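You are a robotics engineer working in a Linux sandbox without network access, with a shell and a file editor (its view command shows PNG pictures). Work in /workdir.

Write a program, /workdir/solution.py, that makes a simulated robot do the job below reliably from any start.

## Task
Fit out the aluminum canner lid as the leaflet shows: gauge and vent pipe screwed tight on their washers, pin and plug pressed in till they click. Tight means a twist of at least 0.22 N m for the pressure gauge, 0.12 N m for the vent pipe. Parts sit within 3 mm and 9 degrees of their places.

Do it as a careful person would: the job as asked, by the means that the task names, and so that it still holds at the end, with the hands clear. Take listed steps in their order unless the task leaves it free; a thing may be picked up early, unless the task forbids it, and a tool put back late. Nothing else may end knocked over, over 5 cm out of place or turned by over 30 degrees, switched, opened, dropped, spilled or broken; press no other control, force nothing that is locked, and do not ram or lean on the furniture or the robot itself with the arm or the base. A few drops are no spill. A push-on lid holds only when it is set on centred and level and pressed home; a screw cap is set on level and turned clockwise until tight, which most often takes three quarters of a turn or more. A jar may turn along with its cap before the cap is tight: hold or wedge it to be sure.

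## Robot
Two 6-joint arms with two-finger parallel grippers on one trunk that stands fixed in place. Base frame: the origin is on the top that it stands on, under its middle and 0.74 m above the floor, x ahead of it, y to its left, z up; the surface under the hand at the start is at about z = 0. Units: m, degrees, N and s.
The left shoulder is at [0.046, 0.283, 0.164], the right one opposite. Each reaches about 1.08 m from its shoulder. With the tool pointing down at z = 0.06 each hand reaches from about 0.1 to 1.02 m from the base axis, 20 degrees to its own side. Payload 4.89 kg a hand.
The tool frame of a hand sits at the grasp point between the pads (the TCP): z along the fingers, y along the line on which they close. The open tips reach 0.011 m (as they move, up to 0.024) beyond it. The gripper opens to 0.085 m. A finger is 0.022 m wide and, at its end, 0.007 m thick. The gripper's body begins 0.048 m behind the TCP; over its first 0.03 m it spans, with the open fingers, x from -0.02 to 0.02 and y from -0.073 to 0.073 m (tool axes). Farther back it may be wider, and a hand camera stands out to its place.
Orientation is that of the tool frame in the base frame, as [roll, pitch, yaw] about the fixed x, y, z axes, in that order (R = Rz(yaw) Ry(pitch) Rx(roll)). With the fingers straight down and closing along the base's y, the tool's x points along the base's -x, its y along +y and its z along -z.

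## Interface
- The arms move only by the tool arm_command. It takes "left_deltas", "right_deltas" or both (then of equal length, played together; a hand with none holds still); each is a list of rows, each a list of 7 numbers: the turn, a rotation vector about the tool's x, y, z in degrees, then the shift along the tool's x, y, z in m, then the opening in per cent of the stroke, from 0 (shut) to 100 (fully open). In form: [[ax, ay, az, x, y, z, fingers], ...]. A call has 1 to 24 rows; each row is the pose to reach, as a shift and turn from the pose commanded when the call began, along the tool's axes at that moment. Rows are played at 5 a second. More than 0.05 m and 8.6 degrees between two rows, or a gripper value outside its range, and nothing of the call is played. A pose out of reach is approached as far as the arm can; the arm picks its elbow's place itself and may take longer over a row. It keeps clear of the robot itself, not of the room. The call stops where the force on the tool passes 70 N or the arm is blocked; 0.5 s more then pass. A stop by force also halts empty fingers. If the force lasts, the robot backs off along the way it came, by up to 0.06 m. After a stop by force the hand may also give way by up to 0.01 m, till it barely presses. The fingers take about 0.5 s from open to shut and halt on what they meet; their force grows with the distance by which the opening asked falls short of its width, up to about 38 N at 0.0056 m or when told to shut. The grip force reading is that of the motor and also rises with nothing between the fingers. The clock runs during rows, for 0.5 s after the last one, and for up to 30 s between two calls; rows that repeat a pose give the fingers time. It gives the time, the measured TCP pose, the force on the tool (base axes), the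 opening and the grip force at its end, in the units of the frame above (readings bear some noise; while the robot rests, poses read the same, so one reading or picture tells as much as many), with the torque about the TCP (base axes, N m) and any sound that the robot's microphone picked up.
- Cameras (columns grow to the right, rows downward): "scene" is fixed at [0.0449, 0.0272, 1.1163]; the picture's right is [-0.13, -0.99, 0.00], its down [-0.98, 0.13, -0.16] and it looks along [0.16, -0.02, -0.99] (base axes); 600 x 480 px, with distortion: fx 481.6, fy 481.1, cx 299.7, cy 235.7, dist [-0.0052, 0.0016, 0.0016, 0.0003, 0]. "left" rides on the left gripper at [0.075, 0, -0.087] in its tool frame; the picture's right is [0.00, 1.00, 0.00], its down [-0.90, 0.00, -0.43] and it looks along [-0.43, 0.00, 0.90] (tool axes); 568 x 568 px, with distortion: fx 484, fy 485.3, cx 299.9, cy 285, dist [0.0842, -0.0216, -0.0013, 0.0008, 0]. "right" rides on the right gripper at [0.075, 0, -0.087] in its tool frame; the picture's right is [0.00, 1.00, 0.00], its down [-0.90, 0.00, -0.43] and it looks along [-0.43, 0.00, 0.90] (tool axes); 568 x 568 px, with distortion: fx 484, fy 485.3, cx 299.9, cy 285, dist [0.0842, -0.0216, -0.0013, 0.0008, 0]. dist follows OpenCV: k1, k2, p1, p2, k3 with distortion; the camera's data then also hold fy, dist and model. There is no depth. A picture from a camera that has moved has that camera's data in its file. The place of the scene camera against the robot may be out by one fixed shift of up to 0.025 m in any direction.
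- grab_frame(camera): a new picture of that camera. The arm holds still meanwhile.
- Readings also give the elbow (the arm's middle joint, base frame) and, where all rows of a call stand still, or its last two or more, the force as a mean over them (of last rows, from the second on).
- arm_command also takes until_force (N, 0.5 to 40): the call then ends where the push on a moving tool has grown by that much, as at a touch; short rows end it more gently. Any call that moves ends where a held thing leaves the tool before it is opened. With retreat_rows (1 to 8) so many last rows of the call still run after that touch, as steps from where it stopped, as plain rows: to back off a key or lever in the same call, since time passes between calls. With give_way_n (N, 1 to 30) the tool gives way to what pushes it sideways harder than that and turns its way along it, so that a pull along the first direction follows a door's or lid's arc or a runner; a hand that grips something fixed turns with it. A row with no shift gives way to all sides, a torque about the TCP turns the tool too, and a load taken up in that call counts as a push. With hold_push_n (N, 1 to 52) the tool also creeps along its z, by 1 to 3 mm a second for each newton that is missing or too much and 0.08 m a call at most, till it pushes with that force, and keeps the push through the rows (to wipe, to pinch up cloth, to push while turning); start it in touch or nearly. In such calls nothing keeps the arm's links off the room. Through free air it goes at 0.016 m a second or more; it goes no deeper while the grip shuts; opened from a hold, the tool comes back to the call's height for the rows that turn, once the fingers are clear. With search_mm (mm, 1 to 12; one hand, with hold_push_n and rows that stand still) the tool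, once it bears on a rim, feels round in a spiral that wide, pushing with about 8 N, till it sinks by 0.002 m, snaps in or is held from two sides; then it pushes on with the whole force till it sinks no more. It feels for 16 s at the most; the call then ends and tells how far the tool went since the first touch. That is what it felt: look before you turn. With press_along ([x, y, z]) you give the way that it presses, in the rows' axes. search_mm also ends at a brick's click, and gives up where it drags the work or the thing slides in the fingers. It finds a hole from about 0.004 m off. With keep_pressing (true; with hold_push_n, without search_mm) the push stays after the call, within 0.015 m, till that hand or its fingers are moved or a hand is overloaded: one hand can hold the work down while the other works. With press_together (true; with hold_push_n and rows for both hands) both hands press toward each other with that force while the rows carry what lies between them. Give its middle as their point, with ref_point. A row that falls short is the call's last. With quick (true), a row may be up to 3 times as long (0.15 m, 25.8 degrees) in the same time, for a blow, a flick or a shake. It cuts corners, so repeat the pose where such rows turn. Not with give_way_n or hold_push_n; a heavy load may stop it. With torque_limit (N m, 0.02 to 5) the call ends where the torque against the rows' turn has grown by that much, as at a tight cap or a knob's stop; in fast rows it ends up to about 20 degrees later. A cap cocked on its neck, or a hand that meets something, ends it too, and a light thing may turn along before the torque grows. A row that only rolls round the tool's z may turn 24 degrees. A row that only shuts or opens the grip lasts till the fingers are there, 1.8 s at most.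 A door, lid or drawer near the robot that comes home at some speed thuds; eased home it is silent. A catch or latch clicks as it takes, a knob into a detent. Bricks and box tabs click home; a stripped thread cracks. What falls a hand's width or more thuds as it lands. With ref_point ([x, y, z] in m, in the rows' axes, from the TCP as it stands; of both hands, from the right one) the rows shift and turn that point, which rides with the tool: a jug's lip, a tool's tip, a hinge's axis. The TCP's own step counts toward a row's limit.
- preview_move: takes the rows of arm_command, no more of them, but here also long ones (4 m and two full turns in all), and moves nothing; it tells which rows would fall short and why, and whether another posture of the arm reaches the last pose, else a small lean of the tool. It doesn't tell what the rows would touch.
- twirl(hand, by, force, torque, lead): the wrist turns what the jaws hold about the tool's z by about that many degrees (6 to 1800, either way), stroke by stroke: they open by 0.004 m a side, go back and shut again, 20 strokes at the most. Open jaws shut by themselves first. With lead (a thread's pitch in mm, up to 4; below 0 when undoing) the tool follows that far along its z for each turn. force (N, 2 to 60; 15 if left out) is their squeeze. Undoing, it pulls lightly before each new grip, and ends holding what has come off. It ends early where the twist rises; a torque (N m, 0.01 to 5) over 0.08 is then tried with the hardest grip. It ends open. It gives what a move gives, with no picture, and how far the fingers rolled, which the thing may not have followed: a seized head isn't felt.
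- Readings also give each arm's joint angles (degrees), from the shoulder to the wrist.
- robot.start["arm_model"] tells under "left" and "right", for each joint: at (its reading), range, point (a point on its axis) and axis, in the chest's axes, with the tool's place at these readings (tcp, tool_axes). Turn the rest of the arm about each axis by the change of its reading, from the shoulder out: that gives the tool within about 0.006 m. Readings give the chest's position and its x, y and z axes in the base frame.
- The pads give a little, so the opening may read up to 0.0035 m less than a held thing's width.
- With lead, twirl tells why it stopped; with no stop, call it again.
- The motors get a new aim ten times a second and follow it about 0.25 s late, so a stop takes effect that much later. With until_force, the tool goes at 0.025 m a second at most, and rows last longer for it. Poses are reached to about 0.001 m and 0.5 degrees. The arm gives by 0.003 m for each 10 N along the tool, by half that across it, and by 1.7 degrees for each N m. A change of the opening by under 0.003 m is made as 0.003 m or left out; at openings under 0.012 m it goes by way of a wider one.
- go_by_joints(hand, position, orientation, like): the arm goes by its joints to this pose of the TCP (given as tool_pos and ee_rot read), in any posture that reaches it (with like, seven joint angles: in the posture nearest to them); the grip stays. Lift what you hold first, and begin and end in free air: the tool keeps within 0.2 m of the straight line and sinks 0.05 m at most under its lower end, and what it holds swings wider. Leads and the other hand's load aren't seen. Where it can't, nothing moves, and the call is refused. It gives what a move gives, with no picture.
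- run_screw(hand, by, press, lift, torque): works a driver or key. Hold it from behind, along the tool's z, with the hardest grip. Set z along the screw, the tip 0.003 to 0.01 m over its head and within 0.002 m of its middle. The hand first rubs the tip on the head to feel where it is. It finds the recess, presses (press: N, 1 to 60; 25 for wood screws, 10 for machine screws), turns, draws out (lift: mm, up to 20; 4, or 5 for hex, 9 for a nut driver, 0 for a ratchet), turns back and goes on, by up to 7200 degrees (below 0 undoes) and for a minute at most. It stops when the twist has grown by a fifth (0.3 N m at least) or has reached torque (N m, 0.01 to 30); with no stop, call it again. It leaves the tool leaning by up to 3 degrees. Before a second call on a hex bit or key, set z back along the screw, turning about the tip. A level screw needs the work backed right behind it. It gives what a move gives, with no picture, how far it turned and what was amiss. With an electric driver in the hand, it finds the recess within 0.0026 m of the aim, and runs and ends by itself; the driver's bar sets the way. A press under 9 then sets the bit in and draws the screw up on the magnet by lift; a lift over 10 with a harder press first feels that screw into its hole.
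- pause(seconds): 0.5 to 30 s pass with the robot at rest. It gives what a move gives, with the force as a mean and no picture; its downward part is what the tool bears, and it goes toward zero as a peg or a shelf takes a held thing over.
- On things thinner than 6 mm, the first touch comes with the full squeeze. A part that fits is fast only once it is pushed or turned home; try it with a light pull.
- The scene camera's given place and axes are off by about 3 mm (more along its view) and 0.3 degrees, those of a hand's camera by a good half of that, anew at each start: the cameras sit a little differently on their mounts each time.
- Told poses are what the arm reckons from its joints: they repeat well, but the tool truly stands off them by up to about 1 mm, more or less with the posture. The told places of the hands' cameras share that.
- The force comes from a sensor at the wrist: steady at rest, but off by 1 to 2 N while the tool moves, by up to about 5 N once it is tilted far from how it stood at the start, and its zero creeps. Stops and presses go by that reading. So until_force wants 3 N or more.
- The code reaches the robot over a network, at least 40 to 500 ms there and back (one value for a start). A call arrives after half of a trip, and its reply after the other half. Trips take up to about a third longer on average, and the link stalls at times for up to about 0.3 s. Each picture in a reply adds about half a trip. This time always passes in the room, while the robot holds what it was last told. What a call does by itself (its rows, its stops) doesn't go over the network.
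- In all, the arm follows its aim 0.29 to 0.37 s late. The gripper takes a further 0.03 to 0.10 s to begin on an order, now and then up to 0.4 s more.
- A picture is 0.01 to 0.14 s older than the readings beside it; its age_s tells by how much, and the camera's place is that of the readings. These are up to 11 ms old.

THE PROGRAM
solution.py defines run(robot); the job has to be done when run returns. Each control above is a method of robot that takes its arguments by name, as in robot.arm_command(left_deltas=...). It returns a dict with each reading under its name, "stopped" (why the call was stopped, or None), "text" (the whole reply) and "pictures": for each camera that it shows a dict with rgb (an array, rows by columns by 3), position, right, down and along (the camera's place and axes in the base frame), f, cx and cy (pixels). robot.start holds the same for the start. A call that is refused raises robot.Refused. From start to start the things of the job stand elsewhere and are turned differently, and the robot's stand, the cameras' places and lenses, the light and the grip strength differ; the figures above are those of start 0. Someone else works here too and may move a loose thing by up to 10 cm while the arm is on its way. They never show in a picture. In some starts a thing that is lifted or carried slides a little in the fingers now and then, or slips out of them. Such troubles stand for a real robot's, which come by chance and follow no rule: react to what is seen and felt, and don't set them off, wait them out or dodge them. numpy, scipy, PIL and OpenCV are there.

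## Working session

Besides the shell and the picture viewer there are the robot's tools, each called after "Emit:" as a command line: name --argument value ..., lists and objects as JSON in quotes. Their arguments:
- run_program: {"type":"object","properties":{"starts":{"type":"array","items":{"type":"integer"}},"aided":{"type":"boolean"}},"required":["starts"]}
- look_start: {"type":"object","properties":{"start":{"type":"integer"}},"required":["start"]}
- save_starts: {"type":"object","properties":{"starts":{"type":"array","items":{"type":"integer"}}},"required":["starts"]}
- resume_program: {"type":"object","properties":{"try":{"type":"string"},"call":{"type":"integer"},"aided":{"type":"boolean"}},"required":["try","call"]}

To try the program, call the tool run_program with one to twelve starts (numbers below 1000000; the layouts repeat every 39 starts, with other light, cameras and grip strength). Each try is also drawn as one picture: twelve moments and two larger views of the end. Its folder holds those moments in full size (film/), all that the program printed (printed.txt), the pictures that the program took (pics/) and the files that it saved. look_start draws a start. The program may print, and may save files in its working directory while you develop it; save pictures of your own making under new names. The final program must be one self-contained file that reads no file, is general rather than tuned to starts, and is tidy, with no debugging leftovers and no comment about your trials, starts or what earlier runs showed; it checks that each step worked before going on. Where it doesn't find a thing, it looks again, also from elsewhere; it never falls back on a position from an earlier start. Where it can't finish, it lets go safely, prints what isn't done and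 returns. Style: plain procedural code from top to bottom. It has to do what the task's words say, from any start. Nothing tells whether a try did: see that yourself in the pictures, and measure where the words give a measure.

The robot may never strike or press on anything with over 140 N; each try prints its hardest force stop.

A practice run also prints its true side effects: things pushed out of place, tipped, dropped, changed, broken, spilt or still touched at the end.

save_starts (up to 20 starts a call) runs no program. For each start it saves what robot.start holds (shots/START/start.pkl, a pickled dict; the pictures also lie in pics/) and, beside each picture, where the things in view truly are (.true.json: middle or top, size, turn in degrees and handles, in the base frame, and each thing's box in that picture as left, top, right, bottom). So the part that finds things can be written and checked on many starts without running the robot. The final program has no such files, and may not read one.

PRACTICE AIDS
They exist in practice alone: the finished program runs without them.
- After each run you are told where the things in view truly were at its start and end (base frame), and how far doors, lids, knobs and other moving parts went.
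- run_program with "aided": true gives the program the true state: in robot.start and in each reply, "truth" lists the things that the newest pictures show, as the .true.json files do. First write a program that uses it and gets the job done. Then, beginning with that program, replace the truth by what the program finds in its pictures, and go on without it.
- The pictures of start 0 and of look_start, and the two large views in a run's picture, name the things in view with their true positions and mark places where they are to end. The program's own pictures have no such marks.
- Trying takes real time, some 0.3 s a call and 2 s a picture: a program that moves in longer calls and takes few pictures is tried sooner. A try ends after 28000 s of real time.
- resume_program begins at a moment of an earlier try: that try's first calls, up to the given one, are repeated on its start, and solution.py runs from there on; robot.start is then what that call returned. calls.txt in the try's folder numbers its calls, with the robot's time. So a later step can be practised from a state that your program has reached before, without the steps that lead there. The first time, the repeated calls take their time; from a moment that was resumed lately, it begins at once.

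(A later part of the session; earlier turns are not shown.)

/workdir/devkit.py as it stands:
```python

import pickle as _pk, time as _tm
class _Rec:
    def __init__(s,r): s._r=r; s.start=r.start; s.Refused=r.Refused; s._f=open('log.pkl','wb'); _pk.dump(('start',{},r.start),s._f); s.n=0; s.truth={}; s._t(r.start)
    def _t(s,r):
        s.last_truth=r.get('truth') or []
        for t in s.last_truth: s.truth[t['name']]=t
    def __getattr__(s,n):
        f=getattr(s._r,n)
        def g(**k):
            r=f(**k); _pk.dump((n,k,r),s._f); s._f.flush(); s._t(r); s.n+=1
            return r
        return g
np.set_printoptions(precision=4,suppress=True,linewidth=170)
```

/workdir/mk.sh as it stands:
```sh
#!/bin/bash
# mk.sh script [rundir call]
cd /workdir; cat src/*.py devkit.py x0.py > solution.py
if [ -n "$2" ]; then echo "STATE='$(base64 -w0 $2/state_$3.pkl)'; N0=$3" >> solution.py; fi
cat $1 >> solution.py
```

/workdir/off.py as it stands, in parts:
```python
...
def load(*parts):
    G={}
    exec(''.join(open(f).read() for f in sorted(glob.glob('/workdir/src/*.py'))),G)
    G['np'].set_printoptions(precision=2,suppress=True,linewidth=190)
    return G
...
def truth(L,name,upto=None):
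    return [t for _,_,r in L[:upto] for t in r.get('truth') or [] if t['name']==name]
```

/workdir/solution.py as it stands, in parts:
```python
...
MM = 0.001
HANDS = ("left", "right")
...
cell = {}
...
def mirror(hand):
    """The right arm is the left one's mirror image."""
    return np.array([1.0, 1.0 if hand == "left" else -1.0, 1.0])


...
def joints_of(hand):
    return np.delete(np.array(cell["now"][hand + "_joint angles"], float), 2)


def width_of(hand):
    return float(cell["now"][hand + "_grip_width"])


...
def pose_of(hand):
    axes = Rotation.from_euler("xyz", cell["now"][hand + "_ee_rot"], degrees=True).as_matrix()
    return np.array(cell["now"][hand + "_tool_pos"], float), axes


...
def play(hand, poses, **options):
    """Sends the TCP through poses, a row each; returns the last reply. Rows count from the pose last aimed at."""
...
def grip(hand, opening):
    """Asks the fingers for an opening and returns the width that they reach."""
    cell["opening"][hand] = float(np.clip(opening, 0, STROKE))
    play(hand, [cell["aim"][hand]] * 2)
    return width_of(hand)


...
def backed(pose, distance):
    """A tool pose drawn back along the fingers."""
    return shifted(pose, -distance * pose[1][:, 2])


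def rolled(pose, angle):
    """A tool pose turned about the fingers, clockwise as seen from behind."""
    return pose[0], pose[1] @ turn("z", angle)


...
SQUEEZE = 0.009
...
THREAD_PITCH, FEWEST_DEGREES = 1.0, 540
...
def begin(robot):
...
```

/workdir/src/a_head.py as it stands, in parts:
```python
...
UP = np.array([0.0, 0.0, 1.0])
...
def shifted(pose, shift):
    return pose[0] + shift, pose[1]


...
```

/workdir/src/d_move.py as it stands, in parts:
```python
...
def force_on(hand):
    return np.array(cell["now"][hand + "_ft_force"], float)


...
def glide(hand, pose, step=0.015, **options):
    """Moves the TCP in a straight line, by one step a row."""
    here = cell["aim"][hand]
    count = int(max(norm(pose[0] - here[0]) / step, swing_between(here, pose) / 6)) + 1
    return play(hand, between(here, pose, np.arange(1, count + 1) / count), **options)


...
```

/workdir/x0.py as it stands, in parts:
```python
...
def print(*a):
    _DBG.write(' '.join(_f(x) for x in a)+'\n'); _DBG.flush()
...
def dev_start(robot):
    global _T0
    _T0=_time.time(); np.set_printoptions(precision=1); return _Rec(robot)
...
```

```bash
cd /workdir && cat > t61.py <<'E'
import pickle,numpy as np
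C=pickle.load(open('/workdir/gs.pkl','rb'))
def wrap(a): return (a+180)%360-180
for d,R in C.items():
    I=[i for i,x in enumerate(R) if x['tl']]
    if not I: continue
    a=R[I[0]-1]
    if not a['g']: 
        continue
    ly=a['lid']['yaw']
    # first stroke may be preceded by a back turn
    tot=0
    for i in I: tot+=wrap(R[i-1]['rot'][2]-R[i]['rot'][2]-90)+90
    e=R[I[-1]]; 
    k=I[-1]+1
    while k<len(R) and R[k]['w']<0.027: k+=1
    f=R[min(k,len(R)-1)]
    if not e['g'] or not f['g']: continue
    print(d[5:].replace('_start',' '),a['h'][0],'y0',wrap(a['g']['yaw']-ly),'z0',a['g']['foot_top_z'],a['g']['centre'][2],'t',a['g']['tilt'],'tot',round(tot),'stop',wrap(e['g']['yaw']-ly),'end',wrap(f['g']['yaw']-ly),'d',wrap(e['g']['yaw']-a['g']['yaw']),f['g']['foot_top_z'],'dz',round((e['p'][2]-a['p'][2])*1e3,1))
E
python3 t61.py
```

```text
031 10 l y0 -1.0 z0 [0.025, 0.106] 0.066 t 0 tot 1074 stop 5.0 end -11.0 d 6.0 [0.022, 0.103] dz -0.7
031 11 r y0 0.0 z0 [0.025, 0.106] 0.066 t 0 tot 1075 stop 5.0 end -3.0 d 5.0 [0.022, 0.103] dz -0.2
031 17 l y0 -1.0 z0 [0.025, 0.106] 0.066 t 0 tot 1074 stop 5.0 end -5.0 d 6.0 [0.022, 0.103] dz -0.8
031 5 l y0 -1.0 z0 [0.025, 0.106] 0.066 t 0 tot 1087 stop -8.0 end -19.0 d -7.0 [0.022, 0.103] dz -0.7
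032 12 r y0 6.0 z0 [0.025, 0.106] 0.066 t 0 tot 1072 stop 14.0 end 4.0 d 8.0 [0.022, 0.103] dz -0.1
032 15 r y0 6.0 z0 [0.025, 0.106] 0.066 t 0 tot 1075 stop 12.0 end 0.0 d 6.0 [0.022, 0.103] dz 0.4
032 16 r y0 6.0 z0 [0.025, 0.106] 0.066 t 0 tot 1074 stop 12.0 end 5.0 d 6.0 [0.022, 0.103] dz 0.1
032 18 r y0 5.0 z0 [0.025, 0.106] 0.066 t 0 tot 1075 stop 11.0 end 4.0 d 6.0 [0.022, 0.103] dz 0.1
032 3 r y0 6.0 z0 [0.025, 0.106] 0.066 t 0 tot 1075 stop 11.0 end 4.0 d 5.0 [0.022, 0.103] dz -0.4
032 32 l y0 5.0 z0 [0.025, 0.106] 0.066 t 0 tot 1075 stop 11.0 end 5.0 d 6.0 [0.022, 0.103] dz -0.2
032 8 r y0 5.0 z0 [0.025, 0.106] 0.066 t 0 tot 1075 stop 11.0 end 2.0 d 6.0 [0.022, 0.103] dz -0.2
034 0 r y0 2.0 z0 [0.025, 0.106] 0.066 t 0 tot 1075 stop 8.0 end -1.0 d 6.0 [0.022, 0.103] dz -0.3
034 14 r y0 2.0 z0 [0.025, 0.106] 0.066 t 0 tot 1075 stop 7.0 end -2.0 d 5.0 [0.022, 0.103] dz -0.4
034 19 r y0 -5.0 z0 [0.012, 0.091] 0.052 t 72 tot 210 stop -5.0 end -5.0 d 0.0 [0.012, 0.091] dz -0.5
034 20 r y0 2.0 z0 [0.025, 0.106] 0.066 t 0 tot 1071 stop 10.0 end 1.0 d 8.0 [0.022, 0.103] dz 0.4
034 21 r y0 3.0 z0 [0.025, 0.106] 0.066 t 0 tot 1076 stop 8.0 end -1.0 d 5.0 [0.022, 0.103] dz -0.2
034 22 r y0 4.0 z0 [0.025, 0.106] 0.066 t 0 tot 1072 stop 11.0 end 1.0 d 7.0 [0.022, 0.103] dz 0.0
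034 25 l y0 3.0 z0 [0.025, 0.106] 0.066 t 0 tot 1075 stop 9.0 end 2.0 d 6.0 [0.022, 0.103] dz 0.0
034 26 r y0 1.0 z0 [0.025, 0.106] 0.066 t 0 tot 1074 stop 8.0 end -1.0 d 7.0 [0.022, 0.103] dz 0.0
034 27 l y0 2.0 z0 [0.025, 0.106] 0.066 t 0 tot 1073 stop 10.0 end -1.0 d 8.0 [0.022, 0.103] dz -0.7
034 28 l y0 3.0 z0 [0.025, 0.106] 0.066 t 0 tot 1073 stop 10.0 end 1.0 d 7.0 [0.022, 0.103] dz -0.3
035 13 r y0 2.0 z0 [0.025, 0.106] 0.066 t 0 tot 1074 stop 8.0 end 1.0 d 6.0 [0.022, 0.103] dz 0.0
035 16 r y0 2.0 z0 [0.025, 0.106] 0.066 t 0 tot 1074 stop 8.0 end -6.0 d 6.0 [0.022, 0.103] dz 0.0
035 19 r y0 2.0 z0 [0.025, 0.106] 0.066 t 0 tot 1074 stop 8.0 end -1.0 d 6.0 [0.022, 0.103] dz -0.2
035 22 r y0 1.0 z0 [0.025, 0.106] 0.066 t 0 tot 1071 stop 10.0 end 2.0 d 9.0 [0.022, 0.103] dz -0.3
035 23 r y0 2.0 z0 [0.025, 0.106] 0.066 t 0 tot 1072 stop 11.0 end -1.0 d 9.0 [0.022, 0.103] dz 0.0
035 24 l y0 1.0 z0 [0.025, 0.106] 0.066 t 0 tot 1075 stop 7.0 end 0.0 d 6.0 [0.022, 0.103] dz -0.5
035 29 r y0 2.0 z0 [0.025, 0.106] 0.066 t 0 tot 1077 stop 6.0 end 1.0 d 4.0 [0.022, 0.103] dz 0.1
035 30 r y0 1.0 z0 [0.025, 0.106] 0.066 t 0 tot 1071 stop 10.0 end -2.0 d 9.0 [0.022, 0.103] dz 0.0
035 4 l y0 2.0 z0 [0.025, 0.106] 0.066 t 0 tot 1073 stop 10.0 end -1.0 d 8.0 [0.022, 0.103] dz 0.1
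035 5 l y0 2.0 z0 [0.025, 0.106] 0.066 t 0 tot 1074 stop 8.0 end -2.0 d 6.0 [0.022, 0.103] dz -0.3
035 9 r y0 2.0 z0 [0.025, 0.106] 0.066 t 0 tot 1074 stop 9.0 end 0.0 d 7.0 [0.022, 0.103] dz -0.2
038 109 r y0 5.0 z0 [0.025, 0.106] 0.066 t 0 tot 1071 stop 15.0 end -4.0 d 10.0 [0.022, 0.103] dz -0.5
038 110 l y0 6.0 z0 [0.025, 0.106] 0.066 t 0 tot 1075 stop 12.0 end -3.0 d 6.0 [0.022, 0.103] dz -0.3
038 111 l y0 5.0 z0 [0.025, 0.106] 0.066 t 0 tot 1075 stop -9.0 end -13.0 d -14.0 [0.022, 0.103] dz -0.3
038 112 l y0 6.0 z0 [0.025, 0.106] 0.066 t 0 tot 1074 stop 11.0 end -7.0 d 5.0 [0.022, 0.103] dz 0.2
038 113 r y0 6.0 z0 [0.025, 0.106] 0.066 t 0 tot 1072 stop 14.0 end -3.0 d 8.0 [0.022, 0.103] dz -0.2
038 114 r y0 5.0 z0 [0.025, 0.106] 0.066 t 0 tot 1075 stop 9.0 end -7.0 d 4.0 [0.022, 0.103] dz -0.6
038 115 r y0 6.0 z0 [0.025, 0.106] 0.066 t 0 tot 1075 stop 12.0 end -5.0 d 6.0 [0.022, 0.103] dz -0.4
038 116 r y0 6.0 z0 [0.025, 0.106] 0.066 t 0 tot 1073 stop 13.0 end -5.0 d 7.0 [0.022, 0.103] dz 0.0
038 79 r y0 5.0 z0 [0.025, 0.106] 0.066 t 0 tot 1075 stop 10.0 end -8.0 d 5.0 [0.022, 0.103] dz 0.2
038 82 r y0 5.0 z0 [0.025, 0.106] 0.066 t 0 tot 1070 stop 14.0 end -4.0 d 9.0 [0.022, 0.103] dz -0.4
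038 84 r y0 7.0 z0 [0.025, 0.106] 0.066 t 0 tot 1074 stop 12.0 end -6.0 d 5.0 [0.022, 0.103] dz 0.0
038 85 r y0 6.0 z0 [0.025, 0.106] 0.066 t 0 tot 1074 stop 12.0 end -5.0 d 6.0 [0.022, 0.103] dz 0.6
040 119 r y0 10.0 z0 [0.025, 0.106] 0.066 t 0 tot 1075 stop 15.0 end 0.0 d 5.0 [0.022, 0.103] dz -3.1
040 121 l y0 10.0 z0 [0.025, 0.106] 0.066 t 0 tot 1074 stop 16.0 end -4.0 d 6.0 [0.022, 0.103] dz -3.8
040 122 l y0 10.0 z0 [0.025, 0.106] 0.066 t 0 tot 1072 stop 17.0 end -8.0 d 7.0 [0.022, 0.103] dz -2.5
040 126 r y0 11.0 z0 [0.025, 0.106] 0.066 t 0 tot 1074 stop 17.0 end 4.0 d 6.0 [0.022, 0.103] dz -3.2
040 130 r y0 10.0 z0 [0.025, 0.106] 0.066 t 0 tot 1074 stop 16.0 end 1.0 d 6.0 [0.022, 0.103] dz -2.5
040 131 r y0 10.0 z0 [0.025, 0.106] 0.066 t 0 tot 1075 stop 16.0 end -1.0 d 6.0 [0.022, 0.103] dz -2.8
040 133 r y0 10.0 z0 [0.025, 0.106] 0.066 t 0 tot 1088 stop 1.0 end -18.0 d -9.0 [0.022, 0.103] dz -2.9
040 134 l y0 10.0 z0 [0.025, 0.106] 0.066 t 0 tot 1073 stop 16.0 end -3.0 d 6.0 [0.022, 0.103] dz -3.0
040 139 r y0 10.0 z0 [0.025, 0.106] 0.066 t 0 tot 1072 stop 19.0 end 0.0 d 9.0 [0.022, 0.103] dz -1.9
040 140 r y0 10.0 z0 [0.025, 0.106] 0.066 t 0 tot 1071 stop 18.0 end 2.0 d 8.0 [0.022, 0.103] dz -2.7
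040 146 r y0 9.0 z0 [0.025, 0.106] 0.066 t 0 tot 1074 stop 16.0 end -1.0 d 7.0 [0.022, 0.103] dz -2.8
040 149 l y0 10.0 z0 [0.025, 0.106] 0.066 t 0 tot 1074 stop 16.0 end 3.0 d 6.0 [0.022, 0.103] dz -2.9
```

```bash
cd /workdir && cat > t62.py <<'E'
import pickle,numpy as np,sys
C=pickle.load(open('/workdir/gs.pkl','rb'))
def wrap(a): return (a+180)%360-180
R=C['runs/'+sys.argv[1]]
for x in R[int(sys.argv[2]):int(sys.argv[3])]:
    g=x['g']
    if x['n']==1: continue
    print(x['j'],x['n'],'S' if x['tl'] else '-','r%.0f z%.1f'%(x['last'][2],x['last'][5]*1e3),g and ([round(c*1e3) for c in g['centre']],wrap(g['yaw']-x['lid']['yaw']),g['tilt'],[round(c*1e3) for c in g['foot_top_z']]),np.round(np.array(x['p'])*1e3,1),x['rot'][2],x['F'],x['T'][2],round(x['w']*1e3,1),'st' if x['st'] else '')
E
python3 t62.py 038_start111 0 60; echo; python3 t62.py 031_start5 0 24
```

```text
311 13 - r-0 z25.2 ([307, -158, 70], 5.0, 0, [29, 111]) [ 307.3 -160.4  105.6] 104.9 [0.6, 0.6, -0.1] -0.01 22.7 st
312 2 - r-0 z1.5 ([307, -158, 69], 5.0, 0, [29, 110]) [ 307.7 -160.4  105.2] 104.9 [1.8, 0.4, -0.7] -0.01 22.7 
313 6 - r0 z10.6 ([307, -158, 66], 5.0, 0, [25, 106]) [ 307.6 -160.1  101.3] 104.9 [0.8, 0.4, 0.0] 0.0 22.7 st
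314 2 - r-0 z1.5 ([307, -158, 66], 5.0, 0, [25, 106]) [ 307.6 -160.1  101.3] 104.9 [0.7, 4.1, 2.6] -0.01 22.7 
315 2 - r0 z-1.5 ([307, -158, 66], 5.0, 0, [25, 106]) [ 307.6 -160.1  101.3] 104.9 [0.5, 0.5, -0.1] 0.01 22.7 
316 2 - r0 z0.0 ([307, -158, 66], 5.0, 0, [25, 106]) [ 307.3 -161.1  101.2] 104.9 [0.2, 0.5, -0.3] -0.01 33.3 
318 2 - r0 z0.0 ([307, -158, 66], 5.0, 0, [25, 106]) [ 307.8 -160.9  101.4] 104.9 [2.5, 1.7, -0.2] 0.01 22.7 
325 18 S r130 z0.0 ([307, -160, 65], -125.0, 0, [25, 106]) [ 305.6 -159.6  101.1] -24.7 [-4.4, 4.9, -0.5] 0.03 22.7 
326 2 - r0 z0.0 ([307, -160, 65], -125.0, 0, [25, 106]) [ 305.7 -159.6  101. ] -24.9 [0.4, 0.0, -1.2] -0.01 72.0 
327 11 - r-180 z0.0 ([307, -160, 65], -125.0, 0, [25, 106]) [ 307.1 -161.2  100.8] 155.6 [0.4, 0.3, -0.7] -0.02 72.0 
328 2 - r0 z0.0 ([307, -160, 65], -125.0, 0, [25, 106]) [ 307.3 -160.7  100.9] 155.5 [1.2, 3.0, -0.3] -0.02 22.7 
329 24 S r-180 z0.0 ([308, -159, 65], 55.0, 0, [24, 105]) [ 307.7 -159.9  100.3] -24.7 [1.0, 4.5, -0.7] 0.01 22.7 
330 2 - r0 z0.0 ([308, -159, 65], 55.0, 0, [24, 105]) [ 307.5 -161.1  101.5] -24.9 [0.4, 0.7, -1.1] -0.02 72.5 
331 11 - r-180 z0.0 ([308, -159, 65], 55.0, 0, [24, 105]) [ 307.3 -161.2  101.2] 155.2 [0.4, 0.2, -0.6] -0.03 72.5 
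332 2 - r0 z0.0 ([307, -159, 65], 55.0, 0, [24, 105]) [ 308.  -160.3  101.3] 155.2 [1.3, 3.2, -0.9] -0.02 22.7 
333 24 S r180 z0.0 ([307, -160, 64], -124.0, 0, [24, 105]) [ 306.7 -160.9  100.9] -24.6 [-1.8, 1.4, -2.0] 0.0 22.7 
334 2 - r0 z0.0 ([307, -160, 64], -124.0, 0, [24, 105]) [ 307.1 -161.1  101.4] -24.6 [0.6, 0.5, -1.1] -0.02 72.0 
335 11 - r-180 z0.0 ([307, -160, 64], -124.0, 0, [24, 105]) [ 307.  -161.   101.6] 155.5 [0.4, 0.0, -0.5] -0.03 72.0 
336 2 - r0 z0.0 ([307, -160, 64], -124.0, 0, [24, 105]) [ 307.  -160.8  101.6] 155.4 [0.1, 0.2, -1.0] -0.06 22.7 
337 24 S r-180 z0.0 ([307, -159, 64], 56.0, 0, [23, 104]) [ 307.5 -160.1  101.1] -24.7 [-0.3, 4.9, -0.2] 0.01 22.7 
338 2 - r0 z0.0 ([307, -159, 64], 55.0, 0, [23, 104]) [ 307.5 -160.1  101.1] -24.9 [0.5, 0.4, -0.6] -0.03 72.0 
339 11 - r-180 z0.0 ([307, -159, 64], 55.0, 0, [23, 104]) [ 307.1 -161.1  101.4] 155.2 [0.7, -0.3, -0.8] -0.03 72.0 
340 2 - r0 z0.0 ([307, -160, 64], 55.0, 0, [23, 104]) [ 307.7 -160.4  101.4] 155.1 [1.8, 3.1, -0.3] 0.01 22.7 
341 24 S r180 z0.0 ([307, -160, 63], -125.0, 0, [23, 104]) [ 307.  -161.2  101. ] -24.8 [-0.6, 1.2, -1.1] -0.06 22.7 
342 2 - r0 z0.0 ([307, -160, 63], -125.0, 0, [23, 104]) [ 307.2 -160.8  101.6] -24.8 [0.4, 0.3, -0.7] -0.01 72.7 
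343 11 - r-180 z0.0 ([307, -160, 63], -125.0, 0, [23, 104]) [ 307.1 -160.8  101.3] 155.1 [0.4, 0.3, -0.5] -0.03 72.7 
344 2 - r0 z0.0 ([307, -160, 63], -125.0, 0, [23, 104]) [ 306.9 -161.1  101.4] 155.1 [-1.4, -1.0, 0.5] -0.05 22.7 
345 24 S r90 z0.0 ([307, -160, 63], 145.0, 0, [22, 104]) [ 306.6 -160.8  101. ] 65.1 [-3.6, 1.5, -0.7] -0.03 23.2 
346 24 S r90 z0.0 ([307, -160, 63], 56.0, 0, [22, 103]) [ 307.4 -160.4  100.9] -24.7 [0.9, 3.8, -0.7] 0.01 23.2 
347 2 - r0 z0.0 ([307, -160, 63], 56.0, 0, [22, 103]) [ 307.2 -160.8  101.6] -24.7 [0.2, 0.2, -1.0] -0.04 72.0 
348 11 - r-180 z0.0 ([307, -160, 63], 56.0, 0, [22, 103]) [ 307.1 -160.8  101.3] 155.2 [0.2, 0.7, -0.6] -0.02 72.0 
349 2 - r0 z0.0 ([307, -159, 63], 55.0, 0, [22, 103]) [ 307.3 -160.4  101.3] 155.2 [1.1, 3.2, -0.4] 0.0 22.7 
350 24 S r90 z0.0 ([307, -160, 63], 11.0, 0, [22, 103]) [ 307.5 -160.8  101.1] 110.7 [-0.6, 0.6, -0.3] -0.21 22.7 st
351 2 - r2 z0.0 ([307, -160, 63], 10.0, 0, [22, 103]) [ 307.5 -160.8  101.1] 109.6 [0.3, -0.5, -0.9] 0.18 23.2 
358 2 - r2 z0.0 ([307, -160, 63], 8.0, 0, [22, 103]) [ 307.5 -160.8  101.1] 107.7 [-0.8, 1.3, 0.3] 0.23 23.2 
365 2 - r2 z0.0 ([307, -160, 63], 6.0, 0, [22, 103]) [ 307.5 -160.8  101.1] 106.0 [-0.1, -0.1, 0.2] 0.3 23.2 

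373 12 - r-0 z22.2 ([252, -75, 74], 0.0, 0, [33, 115]) [254.5 -75.3 109.6] 178.9 [0.5, -0.6, -1.4] 0.0 22.9 st
374 2 - r-0 z1.5 ([252, -75, 73], 0.0, 0, [33, 114]) [254.6 -75.3 109.1] 178.9 [0.1, -0.3, 0.7] -0.01 22.9 
375 7 - r0 z13.6 ([252, -75, 73], 0.0, 0, [33, 114]) [254.6 -75.3 109.1] 178.9 [0.5, -0.6, 0.3] -0.02 22.9 st
376 2 - r-0 z1.5 ([252, -75, 73], 0.0, 0, [33, 114]) [254.6 -75.3 109.1] 179.4 [0.1, -0.1, 2.6] -0.02 22.9 
377 2 - r0 z-1.5 ([252, -75, 73], 0.0, 0, [33, 114]) [254.5 -75.3 109.1] 179.4 [0.3, -1.1, 0.0] -0.01 22.9 
380 12 - r0 z22.1 ([256, -73, 66], -1.0, 0, [25, 106]) [258.7 -73.3 101.3] 179.4 [0.4, -1.2, -4.6] -0.01 22.9 st
381 2 - r0 z1.5 ([256, -73, 66], -1.0, 0, [25, 107]) [259.  -73.2 101.6] 178.9 [0.1, -0.6, -1.6] 0.0 22.9 
382 3 - r0 z5.3 ([256, -74, 66], -1.0, 0, [25, 106]) [258.7 -73.7 101.3] 178.9 [-0.1, -0.5, 0.0] -0.02 22.9 st
383 2 - r-0 z1.5 ([256, -74, 66], -1.0, 0, [25, 106]) [258.7 -73.7 101.3] 178.9 [-0.3, 0.0, 2.5] -0.02 22.9 
384 2 - r0 z-1.5 ([256, -74, 66], -1.0, 0, [25, 106]) [258.7 -73.7 101.4] 178.9 [0.2, -0.2, 0.1] -0.01 22.9 
385 24 S r180 z0.0 ([260, -73, 65], 179.0, 0, [24, 106]) [257.1 -72.5 100.9] -0.8 [-5.7, 2.2, -1.3] 0.04 22.9 
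386 3 S r22 z0.0 ([260, -73, 65], 156.0, 0, [24, 106]) [257.4 -71.7 100.9] -23.3 [-4.4, 5.7, -0.7] 0.03 22.9 
387 2 - r0 z0.0 ([260, -73, 65], 156.0, 0, [24, 106]) [257.4 -71.7 100.8] -23.4 [0.3, -0.5, -0.1] -0.02 72.4 
388 11 - r-180 z0.0 ([260, -73, 65], 156.0, 0, [24, 106]) [258.9 -73.5 101.4] 156.8 [0.6, -0.2, -0.4] -0.02 72.4 
389 2 - r0 z0.0 ([260, -73, 65], 156.0, 0, [24, 106]) [258.9 -72.8 101.4] 156.8 [1.1, 2.3, 0.1] -0.01 22.9 
390 24 S r-180 z0.0 ([259, -73, 65], -23.0, 0, [24, 105]) [259.8 -73.  100.9] -23.3 [5.1, 1.2, -1.0] 0.01 22.9 
391 2 - r0 z0.0 ([259, -73, 65], -24.0, 0, [24, 105]) [259.7 -73.  100.9] -23.5 [0.4, -0.3, -0.5] -0.02 72.4 
392 11 - r-180 z0.0 ([259, -73, 65], -24.0, 0, [24, 105]) [259.2 -73.6 101.3] 156.5 [-0.2, -0.5, 0.0] -0.01 72.4 
393 2 - r0 z0.0 ([259, -73, 65], -24.0, 0, [24, 105]) [259.4 -73.  101.6] 156.4 [1.1, 2.2, 0.3] -0.04 22.9 
394 24 S r-180 z0.0 ([259, -74, 64], 156.0, 0, [23, 105]) [258.5 -73.7 101.1] -23.6 [-3.1, 0.5, 0.0] 0.02 22.9 
```

```bash
cd /workdir && cat > t63.py <<'E'
import glob,re,sys
for d in sorted(glob.glob('runs/04[5-9]_start*')):
    L=[l.split() for l in open(d+'/calls.txt')]
    t=[float(l[1]) for l in L]; dt=[0]+[b-a for a,b in zip(t,t[1:])]
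    runs=[];c=0
    for i,l in enumerate(L):
        if l[3]=='arm_command' and dt[i]<1.9: c+=1
        else:
            if c>=22: runs.append((int(L[i-c][0]),c))
            c=0
    print(d[-3:],runs,end=' | ')
E
python3 t63.py
```

```text
400 [(298, 43), (440, 78)] | 401 [(289, 43), (442, 71)] | 402 [(247, 50), (422, 24), (514, 78)] | 403 [(301, 36), (475, 26), (502, 23), (566, 64)] | 404 [(278, 43), (391, 64)] | 405 [(227, 36), (350, 71)] | 406 [(306, 43), (426, 57)] | 407 [(241, 43), (370, 71)] | 408 [(235, 43), (378, 57)] | 409 [(112, 23), (249, 44), (385, 65)] | 410 [(234, 43), (355, 70)] | 411 [(226, 50), (358, 92)] | 412 [(381, 113), (578, 64)] | 413 [(260, 36), (380, 71)] | 414 [(234, 36), (349, 57)] | 415 [(226, 43), (353, 57)] | 416 [(240, 43), (370, 71)] | 417 [(275, 36), (429, 50)] | 418 [(235, 43), (395, 65)] | 419 [(91, 49), (141, 70), (374, 44), (500, 57)] | 420 [(309, 43), (426, 71)] | 421 [(233, 43), (363, 71)] | 422 [(242, 43), (343, 57)] | 423 [(315, 43), (478, 78)] | 424 [(231, 43), (366, 57)] | 425 [(263, 93), (442, 92)] | 426 [(224, 43), (353, 64)] | 427 [(266, 36), (382, 78)] | 428 [(131, 24)] | 429 [(250, 35), (383, 71)] | 430 [(222, 36), (338, 64)] | 431 [(249, 36), (370, 57)] | 432 [(215, 43), (345, 71)] | 433 [(280, 43), (451, 64)] | 434 [(373, 106), (569, 85)] | 435 [(261, 36), (336, 34), (471, 58)] | 
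```

```bash
cd /workdir && cat > x6.py <<'E'

def boot(robot):
    robot=dev_start(robot); begin(robot)
    hand=min(HANDS,key=lambda h:pose_of(h)[0][2]); w=width_of(hand)
    cell.update({"held":"gauge","holder":hand,"grip width":w}); cell["opening"][hand]=w-SQUEEZE
    return robot,hand
def st(hand,tag):
    n=cell['now']; T={t['name']:t for t in n.get('truth') or []}; g=T.get('pressure gauge'); l=cell['robot'].truth.get('aluminum lid')
    print(tag,'p',np.array(n[hand+'_tool_pos'])*1e3,n[hand+'_ee_rot'],'F',np.array(n[hand+'_ft_force']),'T',n[hand+'_ft_torque'],'w',round(n[hand+'_grip_width']*1e3,1),'st' if n.get('stopped') else '',n.get('heard') or '',g and (np.array(g['centre'])*1e3).round().tolist(),g and wrap(g['yaw']-l['yaw']),g and g['tilt'],g and g['foot_top_z'])
def strokes(hand):
    turned=0
    for _ in range(12):
        start, roll = cell["aim"][hand], -joints_of(hand)[5] * mirror(hand)[1]
        if roll > 60:
            grip(hand, 0.072)
            play(hand, [rolled(start, -angle) for angle in (*range(18, 181, 18), 180)])
            grip(hand, cell["grip width"] - SQUEEZE)
            start, roll = cell["aim"][hand], roll - 180
        angles = np.linspace(0, 150 - roll, int((150 - roll) / (7.6 if turned < 800 else 3.8)) + 2)[1:]
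        reply = play(hand, [rolled(backed(start, -THREAD_PITCH * MM / 2), angle) for angle in angles], torque_limit=0.12)
        turned += -joints_of(hand)[5] * mirror(hand)[1] - roll
        st(hand,'stroke %d'%turned)
        if reply["stopped"]: return turned
E
cat > x6a.py <<'E'
def run(robot):
    robot,hand=boot(robot); st(hand,'start'); print(cell['robot'].truth.get('aluminum lid'))
    strokes(hand)
E
cat x6.py x6a.py > /tmp/x.py; ./mk.sh /tmp/x.py; python3 -c "import ast;ast.parse(open('solution.py').read())"
```

```text
(no output)
```

Emit:
resume_program --try "047_start434" --call 545 --aided true

```text
start 434: the program ran to its end; ended at 1474 s after 23 calls; force stops 0; side effects: psi gauge is still touched; picture: runs/048_start434/film.png
truly, at the start (base frame, m): aluminum lid middle [0.257, -0.032, 0.016], turned 180.0 degrees; red washer middle [0.526, -0.243, 0.028], turned -64.0 degrees; blue washer middle [0.479, -0.266, 0.028], turned -64.0 degrees; weight regulator middle [0.162, -0.383, 0.024], turned 15.0 degrees; weight ring middle [0.372, 0.376, 0.005], turned 42.0 degrees; weight ring middle [0.266, 0.385, 0.005], turned -125.0 degrees; pressure gauge middle [0.312, 0.164, 0.012], turned -120.0 degrees; vent pipe middle [0.484, 0.32, 0.009], turned 64.0 degrees; lock pin middle [0.154, 0.161, 0.009], turned 169.0 degrees; safety plug middle [0.445, -0.207, 0.01], turned 105.0 degrees; leaflet middle [0.678, 0.078, 0.133], turned -81.0 degrees; washer block middle [0.479, -0.266, 0.013], turned -64.0 degrees; fitting block middle [0.34, 0.25, 0.009], turned -90.0 degrees
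truly, at the end (base frame, m): aluminum lid middle [0.256, -0.033, 0.016], turned 180.0 degrees; red washer middle [0.256, -0.075, 0.031], turned -26.0 degrees; weight regulator middle [0.162, -0.383, 0.024], turned 15.0 degrees; weight ring middle [0.372, 0.376, 0.005], turned 42.0 degrees; pressure gauge middle [0.255, -0.074, 0.063], turned -178.0 degrees; lock pin middle [0.33, -0.029, 0.03], turned -21.0 degrees; safety plug middle [0.182, -0.029, 0.031], turned 115.0 degrees; washer block middle [0.479, -0.266, 0.013], turned -64.0 degrees; fitting block middle [0.34, 0.25, 0.009], turned -90.0 degrees; leaflet middle [0.678, 0.078, 0.133], turned -81.0 degrees
```

```bash
cd /workdir && cat runs/048_start434/dbg.txt | cut -c1-200
```

```text
start p [256.2 -75.2 101.4] [179.9, 0.1, -170.1] F [0.4 0.5 3.8] T [-0.02, 0.07, 0.0] w 22.7   [255.0, -75.0, 66.0] 10.0 0 [0.025, 0.106]
{'name': 'aluminum lid', 'centre': [0.255, -0.033, 0.016], 'size': [0.334, 0.27, 0.032], 'yaw': 180.0, 'tilt': 0, 'foot_top_z': [0.0, 0.032]}
stroke 213 p [254.7 -75.5 101.0] [179.8, 0.2, -24.0] F [-5.7 -1.2 4.6] T [-0.11, 0.29, 0.02] w 22.7   [255.0, -76.0, 65.0] 156.0 0 [0.024, 0.106]
stroke 393 p [254.6 -74.0 99.4] [180.0, 0.1, -23.4] F [-5.5 6.2 2.6] T [-0.24, -0.01, 0.01] w 22.7   [256.0, -75.0, 65.0] -23.0 0 [0.024, 0.105]
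stroke 574 p [254.5 -75.1 98.8] [180.0, 0.1, -24.4] F [-4.8 1.3 0.8] T [-0.14, 0.38, 0.02] w 22.7   [255.0, -75.0, 64.0] 156.0 0 [0.023, 0.105]
stroke 753 p [254.8 -74.0 98.8] [-179.9, 0.1, -23.4] F [-6.0 4.7 2.9] T [-0.2, 0.03, -0.01] w 22.7   [256.0, -74.0, 64.0] -23.0 0 [0.023, 0.104]
stroke 934 p [254.3 -75.0 98.3] [-180.0, 0.2, -24.2] F [-5.1 0.8 3.0] T [-0.16, 0.49, 0.01] w 22.7   [255.0, -75.0, 63.0] 156.0 0 [0.022, 0.104]
stroke 1088 p [254.3 -74.5 97.8] [-179.8, 0.1, 1.4] F [-0.1 1.0 1.8] T [0.12, -0.19, -0.19] w 22.7 st  [255.0, -74.0, 63.0] 2.0 0 [0.022, 0.103]
```

```bash
cd /workdir && cat > x6a.py <<'E'
def pull(hand,tag,mm=3):
    a=cell['aim'][hand]
    play(hand,[shifted(a,mm*MM*UP)]*3); st(hand,tag+' pull'); play(hand,[a]*3); st(hand,tag+' back')
def run(robot):
    robot,hand=boot(robot); st(hand,'start')
    a=cell['aim'][hand]=shifted(cell['aim'][hand],0*UP)
    pull(hand,'0')
    for k in (3,6,9,12,15,18,21,24,30,40):
        play(hand,[rolled(a,k)]*2); pull(hand,str(k))
    print('then'); strokes(hand)
E
cat x6.py x6a.py > /tmp/x.py; ./mk.sh /tmp/x.py
```

```text
(no output)
```

Emit:
resume_program --try "047_start434" --call 545 --aided true

```text
start 434: the program ran to its end; ended at 1538 s after 58 calls; force stops 0; side effects: psi gauge is still touched; picture: runs/049_start434/film.png
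truly, at the start (base frame, m): aluminum lid middle [0.257, -0.032, 0.016], turned 180.0 degrees; red washer middle [0.526, -0.243, 0.028], turned -64.0 degrees; blue washer middle [0.479, -0.266, 0.028], turned -64.0 degrees; weight regulator middle [0.162, -0.383, 0.024], turned 15.0 degrees; weight ring middle [0.372, 0.376, 0.005], turned 42.0 degrees; weight ring middle [0.266, 0.385, 0.005], turned -125.0 degrees; pressure gauge middle [0.312, 0.164, 0.012], turned -120.0 degrees; vent pipe middle [0.484, 0.32, 0.009], turned 64.0 degrees; lock pin middle [0.154, 0.161, 0.009], turned 169.0 degrees; safety plug middle [0.445, -0.207, 0.01], turned 105.0 degrees; leaflet middle [0.678, 0.078, 0.133], turned -81.0 degrees; washer block middle [0.479, -0.266, 0.013], turned -64.0 degrees; fitting block middle [0.34, 0.25, 0.009], turned -90.0 degrees
truly, at the end (base frame, m): aluminum lid middle [0.256, -0.033, 0.016], turned 180.0 degrees; red washer middle [0.256, -0.075, 0.031], turned -26.0 degrees; blue washer middle [0.255, 0.015, 0.031], turned -47.0 degrees; weight regulator middle [0.162, -0.383, 0.024], turned 15.0 degrees; weight ring middle [0.372, 0.376, 0.005], turned 42.0 degrees; pressure gauge middle [0.256, -0.074, 0.063], turned 154.0 degrees; vent pipe middle [0.256, 0.015, 0.046], turned 97.0 degrees; lock pin middle [0.33, -0.029, 0.03], turned -21.0 degrees; safety plug middle [0.182, -0.029, 0.031], turned 115.0 degrees; washer block middle [0.479, -0.266, 0.013], turned -64.0 degrees; fitting block middle [0.34, 0.25, 0.009], turned -90.0 degrees; leaflet middle [0.678, 0.078, 0.133], turned -81.0 degrees
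```

```bash
cd /workdir && cat $(ls -d runs/*_start434 | tail -1)/dbg.txt | cut -c1-200
```

```text
start p [256.2 -75.2 101.4] [179.9, 0.1, -170.1] F [0.4 0.5 3.8] T [-0.02, 0.07, 0.0] w 22.7   [255.0, -75.0, 66.0] 10.0 0 [0.025, 0.106]
0 pull p [256.4 -75.1 103.2] [180.0, 0.1, -170.1] F [0.7 0.5 -0.1] T [-0.1, 0.1, 0.0] w 22.7   [255.0, -75.0, 67.0] 10.0 0 [0.027, 0.108]
0 back p [256.2 -75.2 101.3] [179.9, 0.1, -170.1] F [-0.1 0.2 3.3] T [0.03, 0.0, -0.01] w 22.7   [255.0, -75.0, 66.0] 10.0 0 [0.025, 0.106]
3 pull p [256.2 -75.2 103.2] [179.9, 0.1, -173.0] F [0.2 1.0 -0.1] T [-0.16, 0.03, -0.02] w 22.7   [255.0, -75.0, 67.0] 7.0 0 [0.027, 0.108]
3 back p [256.3 -75.4 101.5] [179.9, 0.1, -173.0] F [-0.4 1.0 4.2] T [-0.15, -0.05, -0.01] w 22.7   [255.0, -75.0, 66.0] 7.0 0 [0.025, 0.106]
6 pull p [256.4 -75.2 103.1] [179.9, 0.1, -176.0] F [0.3 0.9 0.7] T [-0.14, 0.03, -0.02] w 22.7   [255.0, -75.0, 67.0] 4.0 0 [0.027, 0.108]
6 back p [256.4 -75.4 101.5] [179.9, 0.1, -176.0] F [-0.3 1.4 4.6] T [-0.14, 0.04, -0.02] w 22.7   [255.0, -75.0, 66.0] 4.0 0 [0.025, 0.106]
9 pull p [256.3 -75.3 103.0] [179.9, 0.1, -179.2] F [0.4 0.6 -0.3] T [-0.11, 0.07, -0.01] w 22.7   [255.0, -75.0, 67.0] 1.0 0 [0.027, 0.108]
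9 back p [256.4 -75.3 101.6] [179.9, 0.1, -179.2] F [0.2 0.9 2.9] T [-0.08, 0.08, -0.01] w 22.7   [255.0, -75.0, 66.0] 1.0 0 [0.025, 0.106]
12 pull p [256.6 -75.3 103.2] [179.9, 0.1, 178.1] F [0.6 0.8 0.1] T [-0.13, 0.08, -0.01] w 22.7   [255.0, -75.0, 67.0] -2.0 0 [0.027, 0.108]
12 back p [256.6 -75.6 101.6] [179.9, 0.1, 178.1] F [-0.1 1.6 3.9] T [-0.23, 0.01, -0.02] w 22.7   [255.0, -75.0, 66.0] -2.0 0 [0.025, 0.106]
15 pull p [256.2 -75.1 103.3] [179.9, 0.1, 174.7] F [0.6 0.8 -0.8] T [-0.13, 0.08, -0.02] w 22.7   [255.0, -75.0, 67.0] -5.0 0 [0.027, 0.108]
15 back p [256.3 -75.1 101.4] [179.9, 0.1, 174.7] F [0.2 1.7 3.4] T [-0.16, 0.09, -0.01] w 22.7   [255.0, -75.0, 66.0] -5.0 0 [0.025, 0.106]
18 pull p [256.3 -75.5 103.0] [179.9, 0.1, 172.0] F [0.3 0.8 -0.5] T [-0.14, 0.03, -0.01] w 22.7   [255.0, -75.0, 67.0] -8.0 0 [0.027, 0.108]
18 back p [256.6 -75.5 101.4] [-180.0, 0.1, 172.0] F [0.8 0.0 3.6] T [-0.03, 0.1, -0.01] w 22.7   [255.0, -75.0, 66.0] -8.0 0 [0.025, 0.106]
21 pull p [256.3 -75.4 103.1] [-180.0, 0.1, 168.8] F [0.5 0.8 -0.6] T [-0.13, 0.09, 0.0] w 22.7   [255.0, -75.0, 67.0] -11.0 0 [0.027, 0.108]
21 back p [256.3 -75.6 101.4] [-180.0, 0.1, 168.8] F [0.3 1.3 3.1] T [-0.15, 0.09, -0.02] w 22.7   [255.0, -75.0, 66.0] -11.0 0 [0.025, 0.106]
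24 pull p [256.4 -75.6 103.1] [180.0, 0.1, 165.9] F [0.4 0.7 -0.7] T [-0.13, 0.04, 0.0] w 22.7   [256.0, -75.0, 67.0] -14.0 0 [0.027, 0.108]
24 back p [256.6 -75.4 101.4] [180.0, 0.1, 165.9] F [-0.5 1.7 3.7] T [-0.22, -0.02, 0.0] w 22.7   [256.0, -75.0, 66.0] -14.0 0 [0.025, 0.106]
30 pull p [256.2 -75.3 103.1] [180.0, 0.1, 159.9] F [0.3 1.0 0.3] T [-0.17, 0.03, -0.02] w 22.7   [255.0, -75.0, 67.0] -20.0 0 [0.027, 0.108]
30 back p [256.4 -75.5 101.5] [180.0, 0.1, 159.9] F [0.3 0.8 3.4] T [-0.15, 0.03, -0.01] w 22.7   [255.0, -75.0, 66.0] -20.0 0 [0.025, 0.106]
40 pull p [256.4 -75.4 103.1] [180.0, 0.1, 150.1] F [0.7 0.4 -1.0] T [-0.08, 0.08, -0.03] w 22.7   [255.0, -75.0, 67.0] -30.0 0 [0.027, 0.108]
40 back p [256.4 -75.6 101.5] [180.0, 0.1, 150.1] F [0.5 1.1 3.6] T [-0.15, 0.1, -0.01] w 22.7   [256.0, -75.0, 66.0] -30.0 0 [0.025, 0.106]
then
stroke 174 p [254.4 -75.4 101.1] [179.9, 0.1, -24.0] F [-5.9 -2.3 4.9] T [-0.04, 0.21, 0.02] w 22.7   [255.0, -76.0, 65.0] 156.0 0 [0.024, 0.106]
stroke 353 p [254.7 -74.5 100.1] [-179.9, 0.1, -23.9] F [-5.6 4.7 2.4] T [-0.12, 0.11, 0.03] w 22.7   [256.0, -75.0, 65.0] -24.0 0 [0.024, 0.105]
stroke 534 p [254.2 -75.0 99.3] [179.9, 0.2, -24.0] F [-8.7 2.8 3.8] T [-0.07, 0.14, 0.01] w 22.7   [255.0, -76.0, 64.0] 156.0 0 [0.023, 0.105]
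stroke 713 p [254.9 -74.3 98.8] [-179.9, 0.1, -23.5] F [-6.0 5.9 2.8] T [-0.21, -0.22, 0.03] w 22.7   [256.0, -74.0, 64.0] -24.0 0 [0.023, 0.104]
stroke 894 p [254.5 -74.9 98.0] [179.9, 0.1, -24.2] F [-5.8 2.0 2.3] T [-0.19, 0.39, 0.03] w 22.7   [255.0, -75.0, 63.0] 156.0 0 [0.022, 0.104]
stroke 1073 p [255.0 -73.8 97.4] [-179.9, 0.1, -23.7] F [-6.0 5.2 2.1] T [-0.23, 0.16, 0.04] w 22.7   [256.0, -74.0, 63.0] -24.0 0 [0.022, 0.103]
stroke 1076 p [256.7 -74.9 97.4] [179.9, -0.1, 153.5] F [1.3 1.9 1.8] T [0.0, 0.11, -0.16] w 22.7 st  [256.0, -74.0, 63.0] -26.0 0 [0.022, 0.103]
```

```bash
cd /workdir && cat > x6a.py <<'E'
def trial(hand,a,ang,step,press=0):
    b=shifted(a,-press*MM*UP)
    play(hand,[b]*2); f0=force_on(hand)[2]
    play(hand,[rolled(b,k) for k in np.linspace(0,ang,int(ang/step)+2)[1:]]); f1=force_on(hand)
    play(hand,[shifted(rolled(a,ang),3*MM*UP)]*3); f=force_on(hand)[2]; z=pose_of(hand)[0][2]
    eng=f<-1.8
    out=['ang',ang,'step',step,'press',press,'f0',f0,'f1',f1,'pull',f,round((z-a[0][2])*1e3,1),'ENG' if eng else '']
    if eng:
        up=shifted(a,2*MM*UP)
        for k in np.arange(ang-4,-60,-4.):
            play(hand,[rolled(up,k)]*2)
            if pose_of(hand)[0][2]-a[0][2]>0.0007 and force_on(hand)[2]>-1.0: break
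        out+=['free at',k]
    up=shifted(a,3*MM*UP)
    glide(hand,(up[0],cell['aim'][hand][1])); glide(hand,up); play(hand,[up]); out+=[force_on(hand)[2]]
    print(*out)
def run(robot):
    robot,hand=boot(robot); st(hand,'start')
    a=shifted(cell['aim'][hand],-0.001*UP*0)
    for ang,step,press in [(10,2,1),(14,2,1),(18,2,1),(22,2,1),(26,2,1),(34,2,1),(18,7.6,1),(24,7.6,1),(30,7.6,1),(40,7.6,1),(18,4,2),(22,4,2),(30,4,2)]:
        trial(hand,a,ang,step,press)
    st(hand,'end')
E
cat x6.py x6a.py > /tmp/x.py; ./mk.sh /tmp/x.py
```

```text
(no output)
```

Emit:
resume_program --try "047_start434" --call 545 --aided true

```text
start 434: the program ran to its end; ended at 1589 s after 126 calls; force stops 0; side effects: psi gauge is still touched; picture: runs/050_start434/film.png
truly, at the start (base frame, m): aluminum lid middle [0.257, -0.032, 0.016], turned 180.0 degrees; red washer middle [0.526, -0.243, 0.028], turned -64.0 degrees; blue washer middle [0.479, -0.266, 0.028], turned -64.0 degrees; weight regulator middle [0.162, -0.383, 0.024], turned 15.0 degrees; weight ring middle [0.372, 0.376, 0.005], turned 42.0 degrees; weight ring middle [0.266, 0.385, 0.005], turned -125.0 degrees; pressure gauge middle [0.312, 0.164, 0.012], turned -120.0 degrees; vent pipe middle [0.484, 0.32, 0.009], turned 64.0 degrees; lock pin middle [0.154, 0.161, 0.009], turned 169.0 degrees; safety plug middle [0.445, -0.207, 0.01], turned 105.0 degrees; leaflet middle [0.678, 0.078, 0.133], turned -81.0 degrees; washer block middle [0.479, -0.266, 0.013], turned -64.0 degrees; fitting block middle [0.34, 0.25, 0.009], turned -90.0 degrees
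truly, at the end (base frame, m): aluminum lid middle [0.22, -0.055, 0.016], turned -120.0 degrees; red washer middle [0.256, -0.076, 0.032], turned 35.0 degrees; blue washer middle [0.178, -0.032, 0.031], turned 14.0 degrees; weight regulator middle [0.162, -0.383, 0.024], turned 15.0 degrees; weight ring middle [0.372, 0.376, 0.005], turned 42.0 degrees; pressure gauge middle [0.256, -0.075, 0.066], turned -170.0 degrees; vent pipe middle [0.178, -0.031, 0.046], turned 158.0 degrees; safety plug middle [0.179, -0.117, 0.031], turned 175.0 degrees; washer block middle [0.479, -0.266, 0.013], turned -64.0 degrees; fitting block middle [0.34, 0.25, 0.009], turned -90.0 degrees; leaflet middle [0.678, 0.078, 0.133], turned -81.0 degrees
```

```bash
cd /workdir && cat $(ls -d runs/*_start434 | tail -1)/dbg.txt | cut -c1-200
```

```text
start p [256.2 -75.2 101.4] [179.9, 0.1, -170.1] F [0.4 0.5 3.8] T [-0.02, 0.07, 0.0] w 22.7   [255.0, -75.0, 66.0] 10.0 0 [0.025, 0.106]
ang 10 step 2 press 1 f0 6.8 f1 [0.6 1.2 6.8] pull 0.4 1.8  -0.5
ang 14 step 2 press 1 f0 5.1 f1 [0.2 1.1 6.2] pull -0.3 1.8  -0.5
ang 18 step 2 press 1 f0 5.5 f1 [-0.7 2.8 5.7] pull -5.7 0.2 ENG free at 14.0 -0.2
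ang 22 step 2 press 1 f0 4.9 f1 [-0.9 1.9 5.8] pull -5.3 0.0 ENG free at -58.0 -2.8
ang 26 step 2 press 1 f0 5.0 f1 [-1.0 2.8 8.0] pull -1.9 0.8 ENG free at 22.0 -2.4
ang 34 step 2 press 1 f0 5.1 f1 [-1.1 2.3 5.5] pull -2.0 0.8 ENG free at 18.0 -2.9
ang 18 step 7.6 press 1 f0 4.4 f1 [-1.5 3.2 7.6] pull -2.1 0.8 ENG free at 10.0 -2.3
ang 24 step 7.6 press 1 f0 5.0 f1 [-1.2 2.0 5.1] pull -2.1 0.8 ENG free at 12.0 -2.1
ang 30 step 7.6 press 1 f0 5.7 f1 [-0.8 3.1 4.9] pull -2.2 0.8 ENG free at 14.0 -2.2
ang 40 step 7.6 press 1 f0 5.0 f1 [-0.6 2.2 5.3] pull -2.0 0.8 ENG free at 16.0 -2.6
ang 18 step 4 press 2 f0 7.2 f1 [-0.9 3.8 8.1] pull -1.8 0.8  -2.3
ang 22 step 4 press 2 f0 7.7 f1 [-0.9 3.2 7.2] pull -2.3 0.8 ENG free at 14.0 -2.8
ang 30 step 4 press 2 f0 7.4 f1 [-1.6 3.5 7.1] pull -2.5 0.8 ENG free at 10.0 -2.9
end p [256.7 -75.2 102.3] [-180.0, 0.2, -170.2] F [0.0 1.4 -2.9] T [-0.21, 0.02, -0.03] w 22.7   [256.0, -75.0, 66.0] -50.0 0 [0.025, 0.106]
```

```bash
cd /workdir && cat > x6a.py <<'E'
def trial(hand,a,ang,step,press=0,lead=0):
    b=shifted(a,-press*MM*UP)
    play(hand,[b]*2); f0=force_on(hand)[2]; b=shifted(b,-lead*MM*UP)
    play(hand,[rolled(b,k) for k in np.linspace(0,ang,int(ang/step+.99)+1)[1:]]); f1=force_on(hand)
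    play(hand,[shifted(rolled(a,ang),2.4*MM*UP)]*2); f=force_on(hand)[2]; z=pose_of(hand)[0][2]
    out=['ang',ang,'step',step,'press',press,lead,'f0',f0,'f1',f1,'pull',f,round((z-a[0][2])*1e3,1),'ENG' if f<-1.8 else '']
    play(hand,[rolled(a,ang)]*2); glide(hand,rolled(a,-3))
    up=shifted(a,2.4*MM*UP)
    play(hand,[rolled(up,-3)]*2); out+=['freed',force_on(hand)[2]]; play(hand,[up]*2)
    print(*out,cell['robot'].truth['aluminum lid']['yaw'])
def run(robot):
    robot,hand=boot(robot); st(hand,'start')
    a=cell['aim'][hand]
    for t in [(22,7.4,0,.5),(22,7.4,0,.5),(22,7.4,0,0),(22,7.4,1,0),(22,7.4,2,0),(22,4,0,0),(22,4,1,0),(22,2,0,0),(22,2,1,0),(22,7.4,-.5,0),(22,2,-.5,0),(22,7.4,0,.5),(17,2,0,0),(16,2,0,0),(15,2,0,0),(14,2,0,0)]:
        trial(hand,a,*t)
    st(hand,'end')
E
cat x6.py x6a.py > /tmp/x.py; ./mk.sh /tmp/x.py
```

```text
(no output)
```

Emit:
resume_program --try "047_start434" --call 545 --aided true

```text
start 434: the program ran to its end; ended at 1577 s after 112 calls; force stops 0; side effects: psi gauge is still touched; picture: runs/051_start434/film.png
truly, at the start (base frame, m): aluminum lid middle [0.257, -0.032, 0.016], turned 180.0 degrees; red washer middle [0.526, -0.243, 0.028], turned -64.0 degrees; blue washer middle [0.479, -0.266, 0.028], turned -64.0 degrees; weight regulator middle [0.162, -0.383, 0.024], turned 15.0 degrees; weight ring middle [0.372, 0.376, 0.005], turned 42.0 degrees; weight ring middle [0.266, 0.385, 0.005], turned -125.0 degrees; pressure gauge middle [0.312, 0.164, 0.012], turned -120.0 degrees; vent pipe middle [0.484, 0.32, 0.009], turned 64.0 degrees; lock pin middle [0.154, 0.161, 0.009], turned 169.0 degrees; safety plug middle [0.445, -0.207, 0.01], turned 105.0 degrees; leaflet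 middle [0.678, 0.078, 0.133], turned -81.0 degrees; washer block middle [0.479, -0.266, 0.013], turned -64.0 degrees; fitting block middle [0.34, 0.25, 0.009], turned -90.0 degrees
truly, at the end (base frame, m): aluminum lid middle [0.214, -0.091, 0.016], turned -69.0 degrees; red washer middle [0.254, -0.076, 0.032], turned 91.0 degrees; blue washer middle [0.17, -0.108, 0.031], turned 64.0 degrees; weight regulator middle [0.162, -0.383, 0.024], turned 15.0 degrees; weight ring middle [0.372, 0.376, 0.005], turned 42.0 degrees; pressure gauge middle [0.253, -0.076, 0.068], turned -170.0 degrees; vent pipe middle [0.169, -0.108, 0.046], turned -152.0 degrees; lock pin middle [0.184, -0.023, 0.03], turned 90.0 degrees; safety plug middle [0.237, -0.161, 0.031], turned -134.0 degrees; washer block middle [0.479, -0.266, 0.013], turned -64.0 degrees; fitting block middle [0.34, 0.25, 0.009], turned -90.0 degrees; leaflet middle [0.678, 0.078, 0.133], turned -81.0 degrees
```

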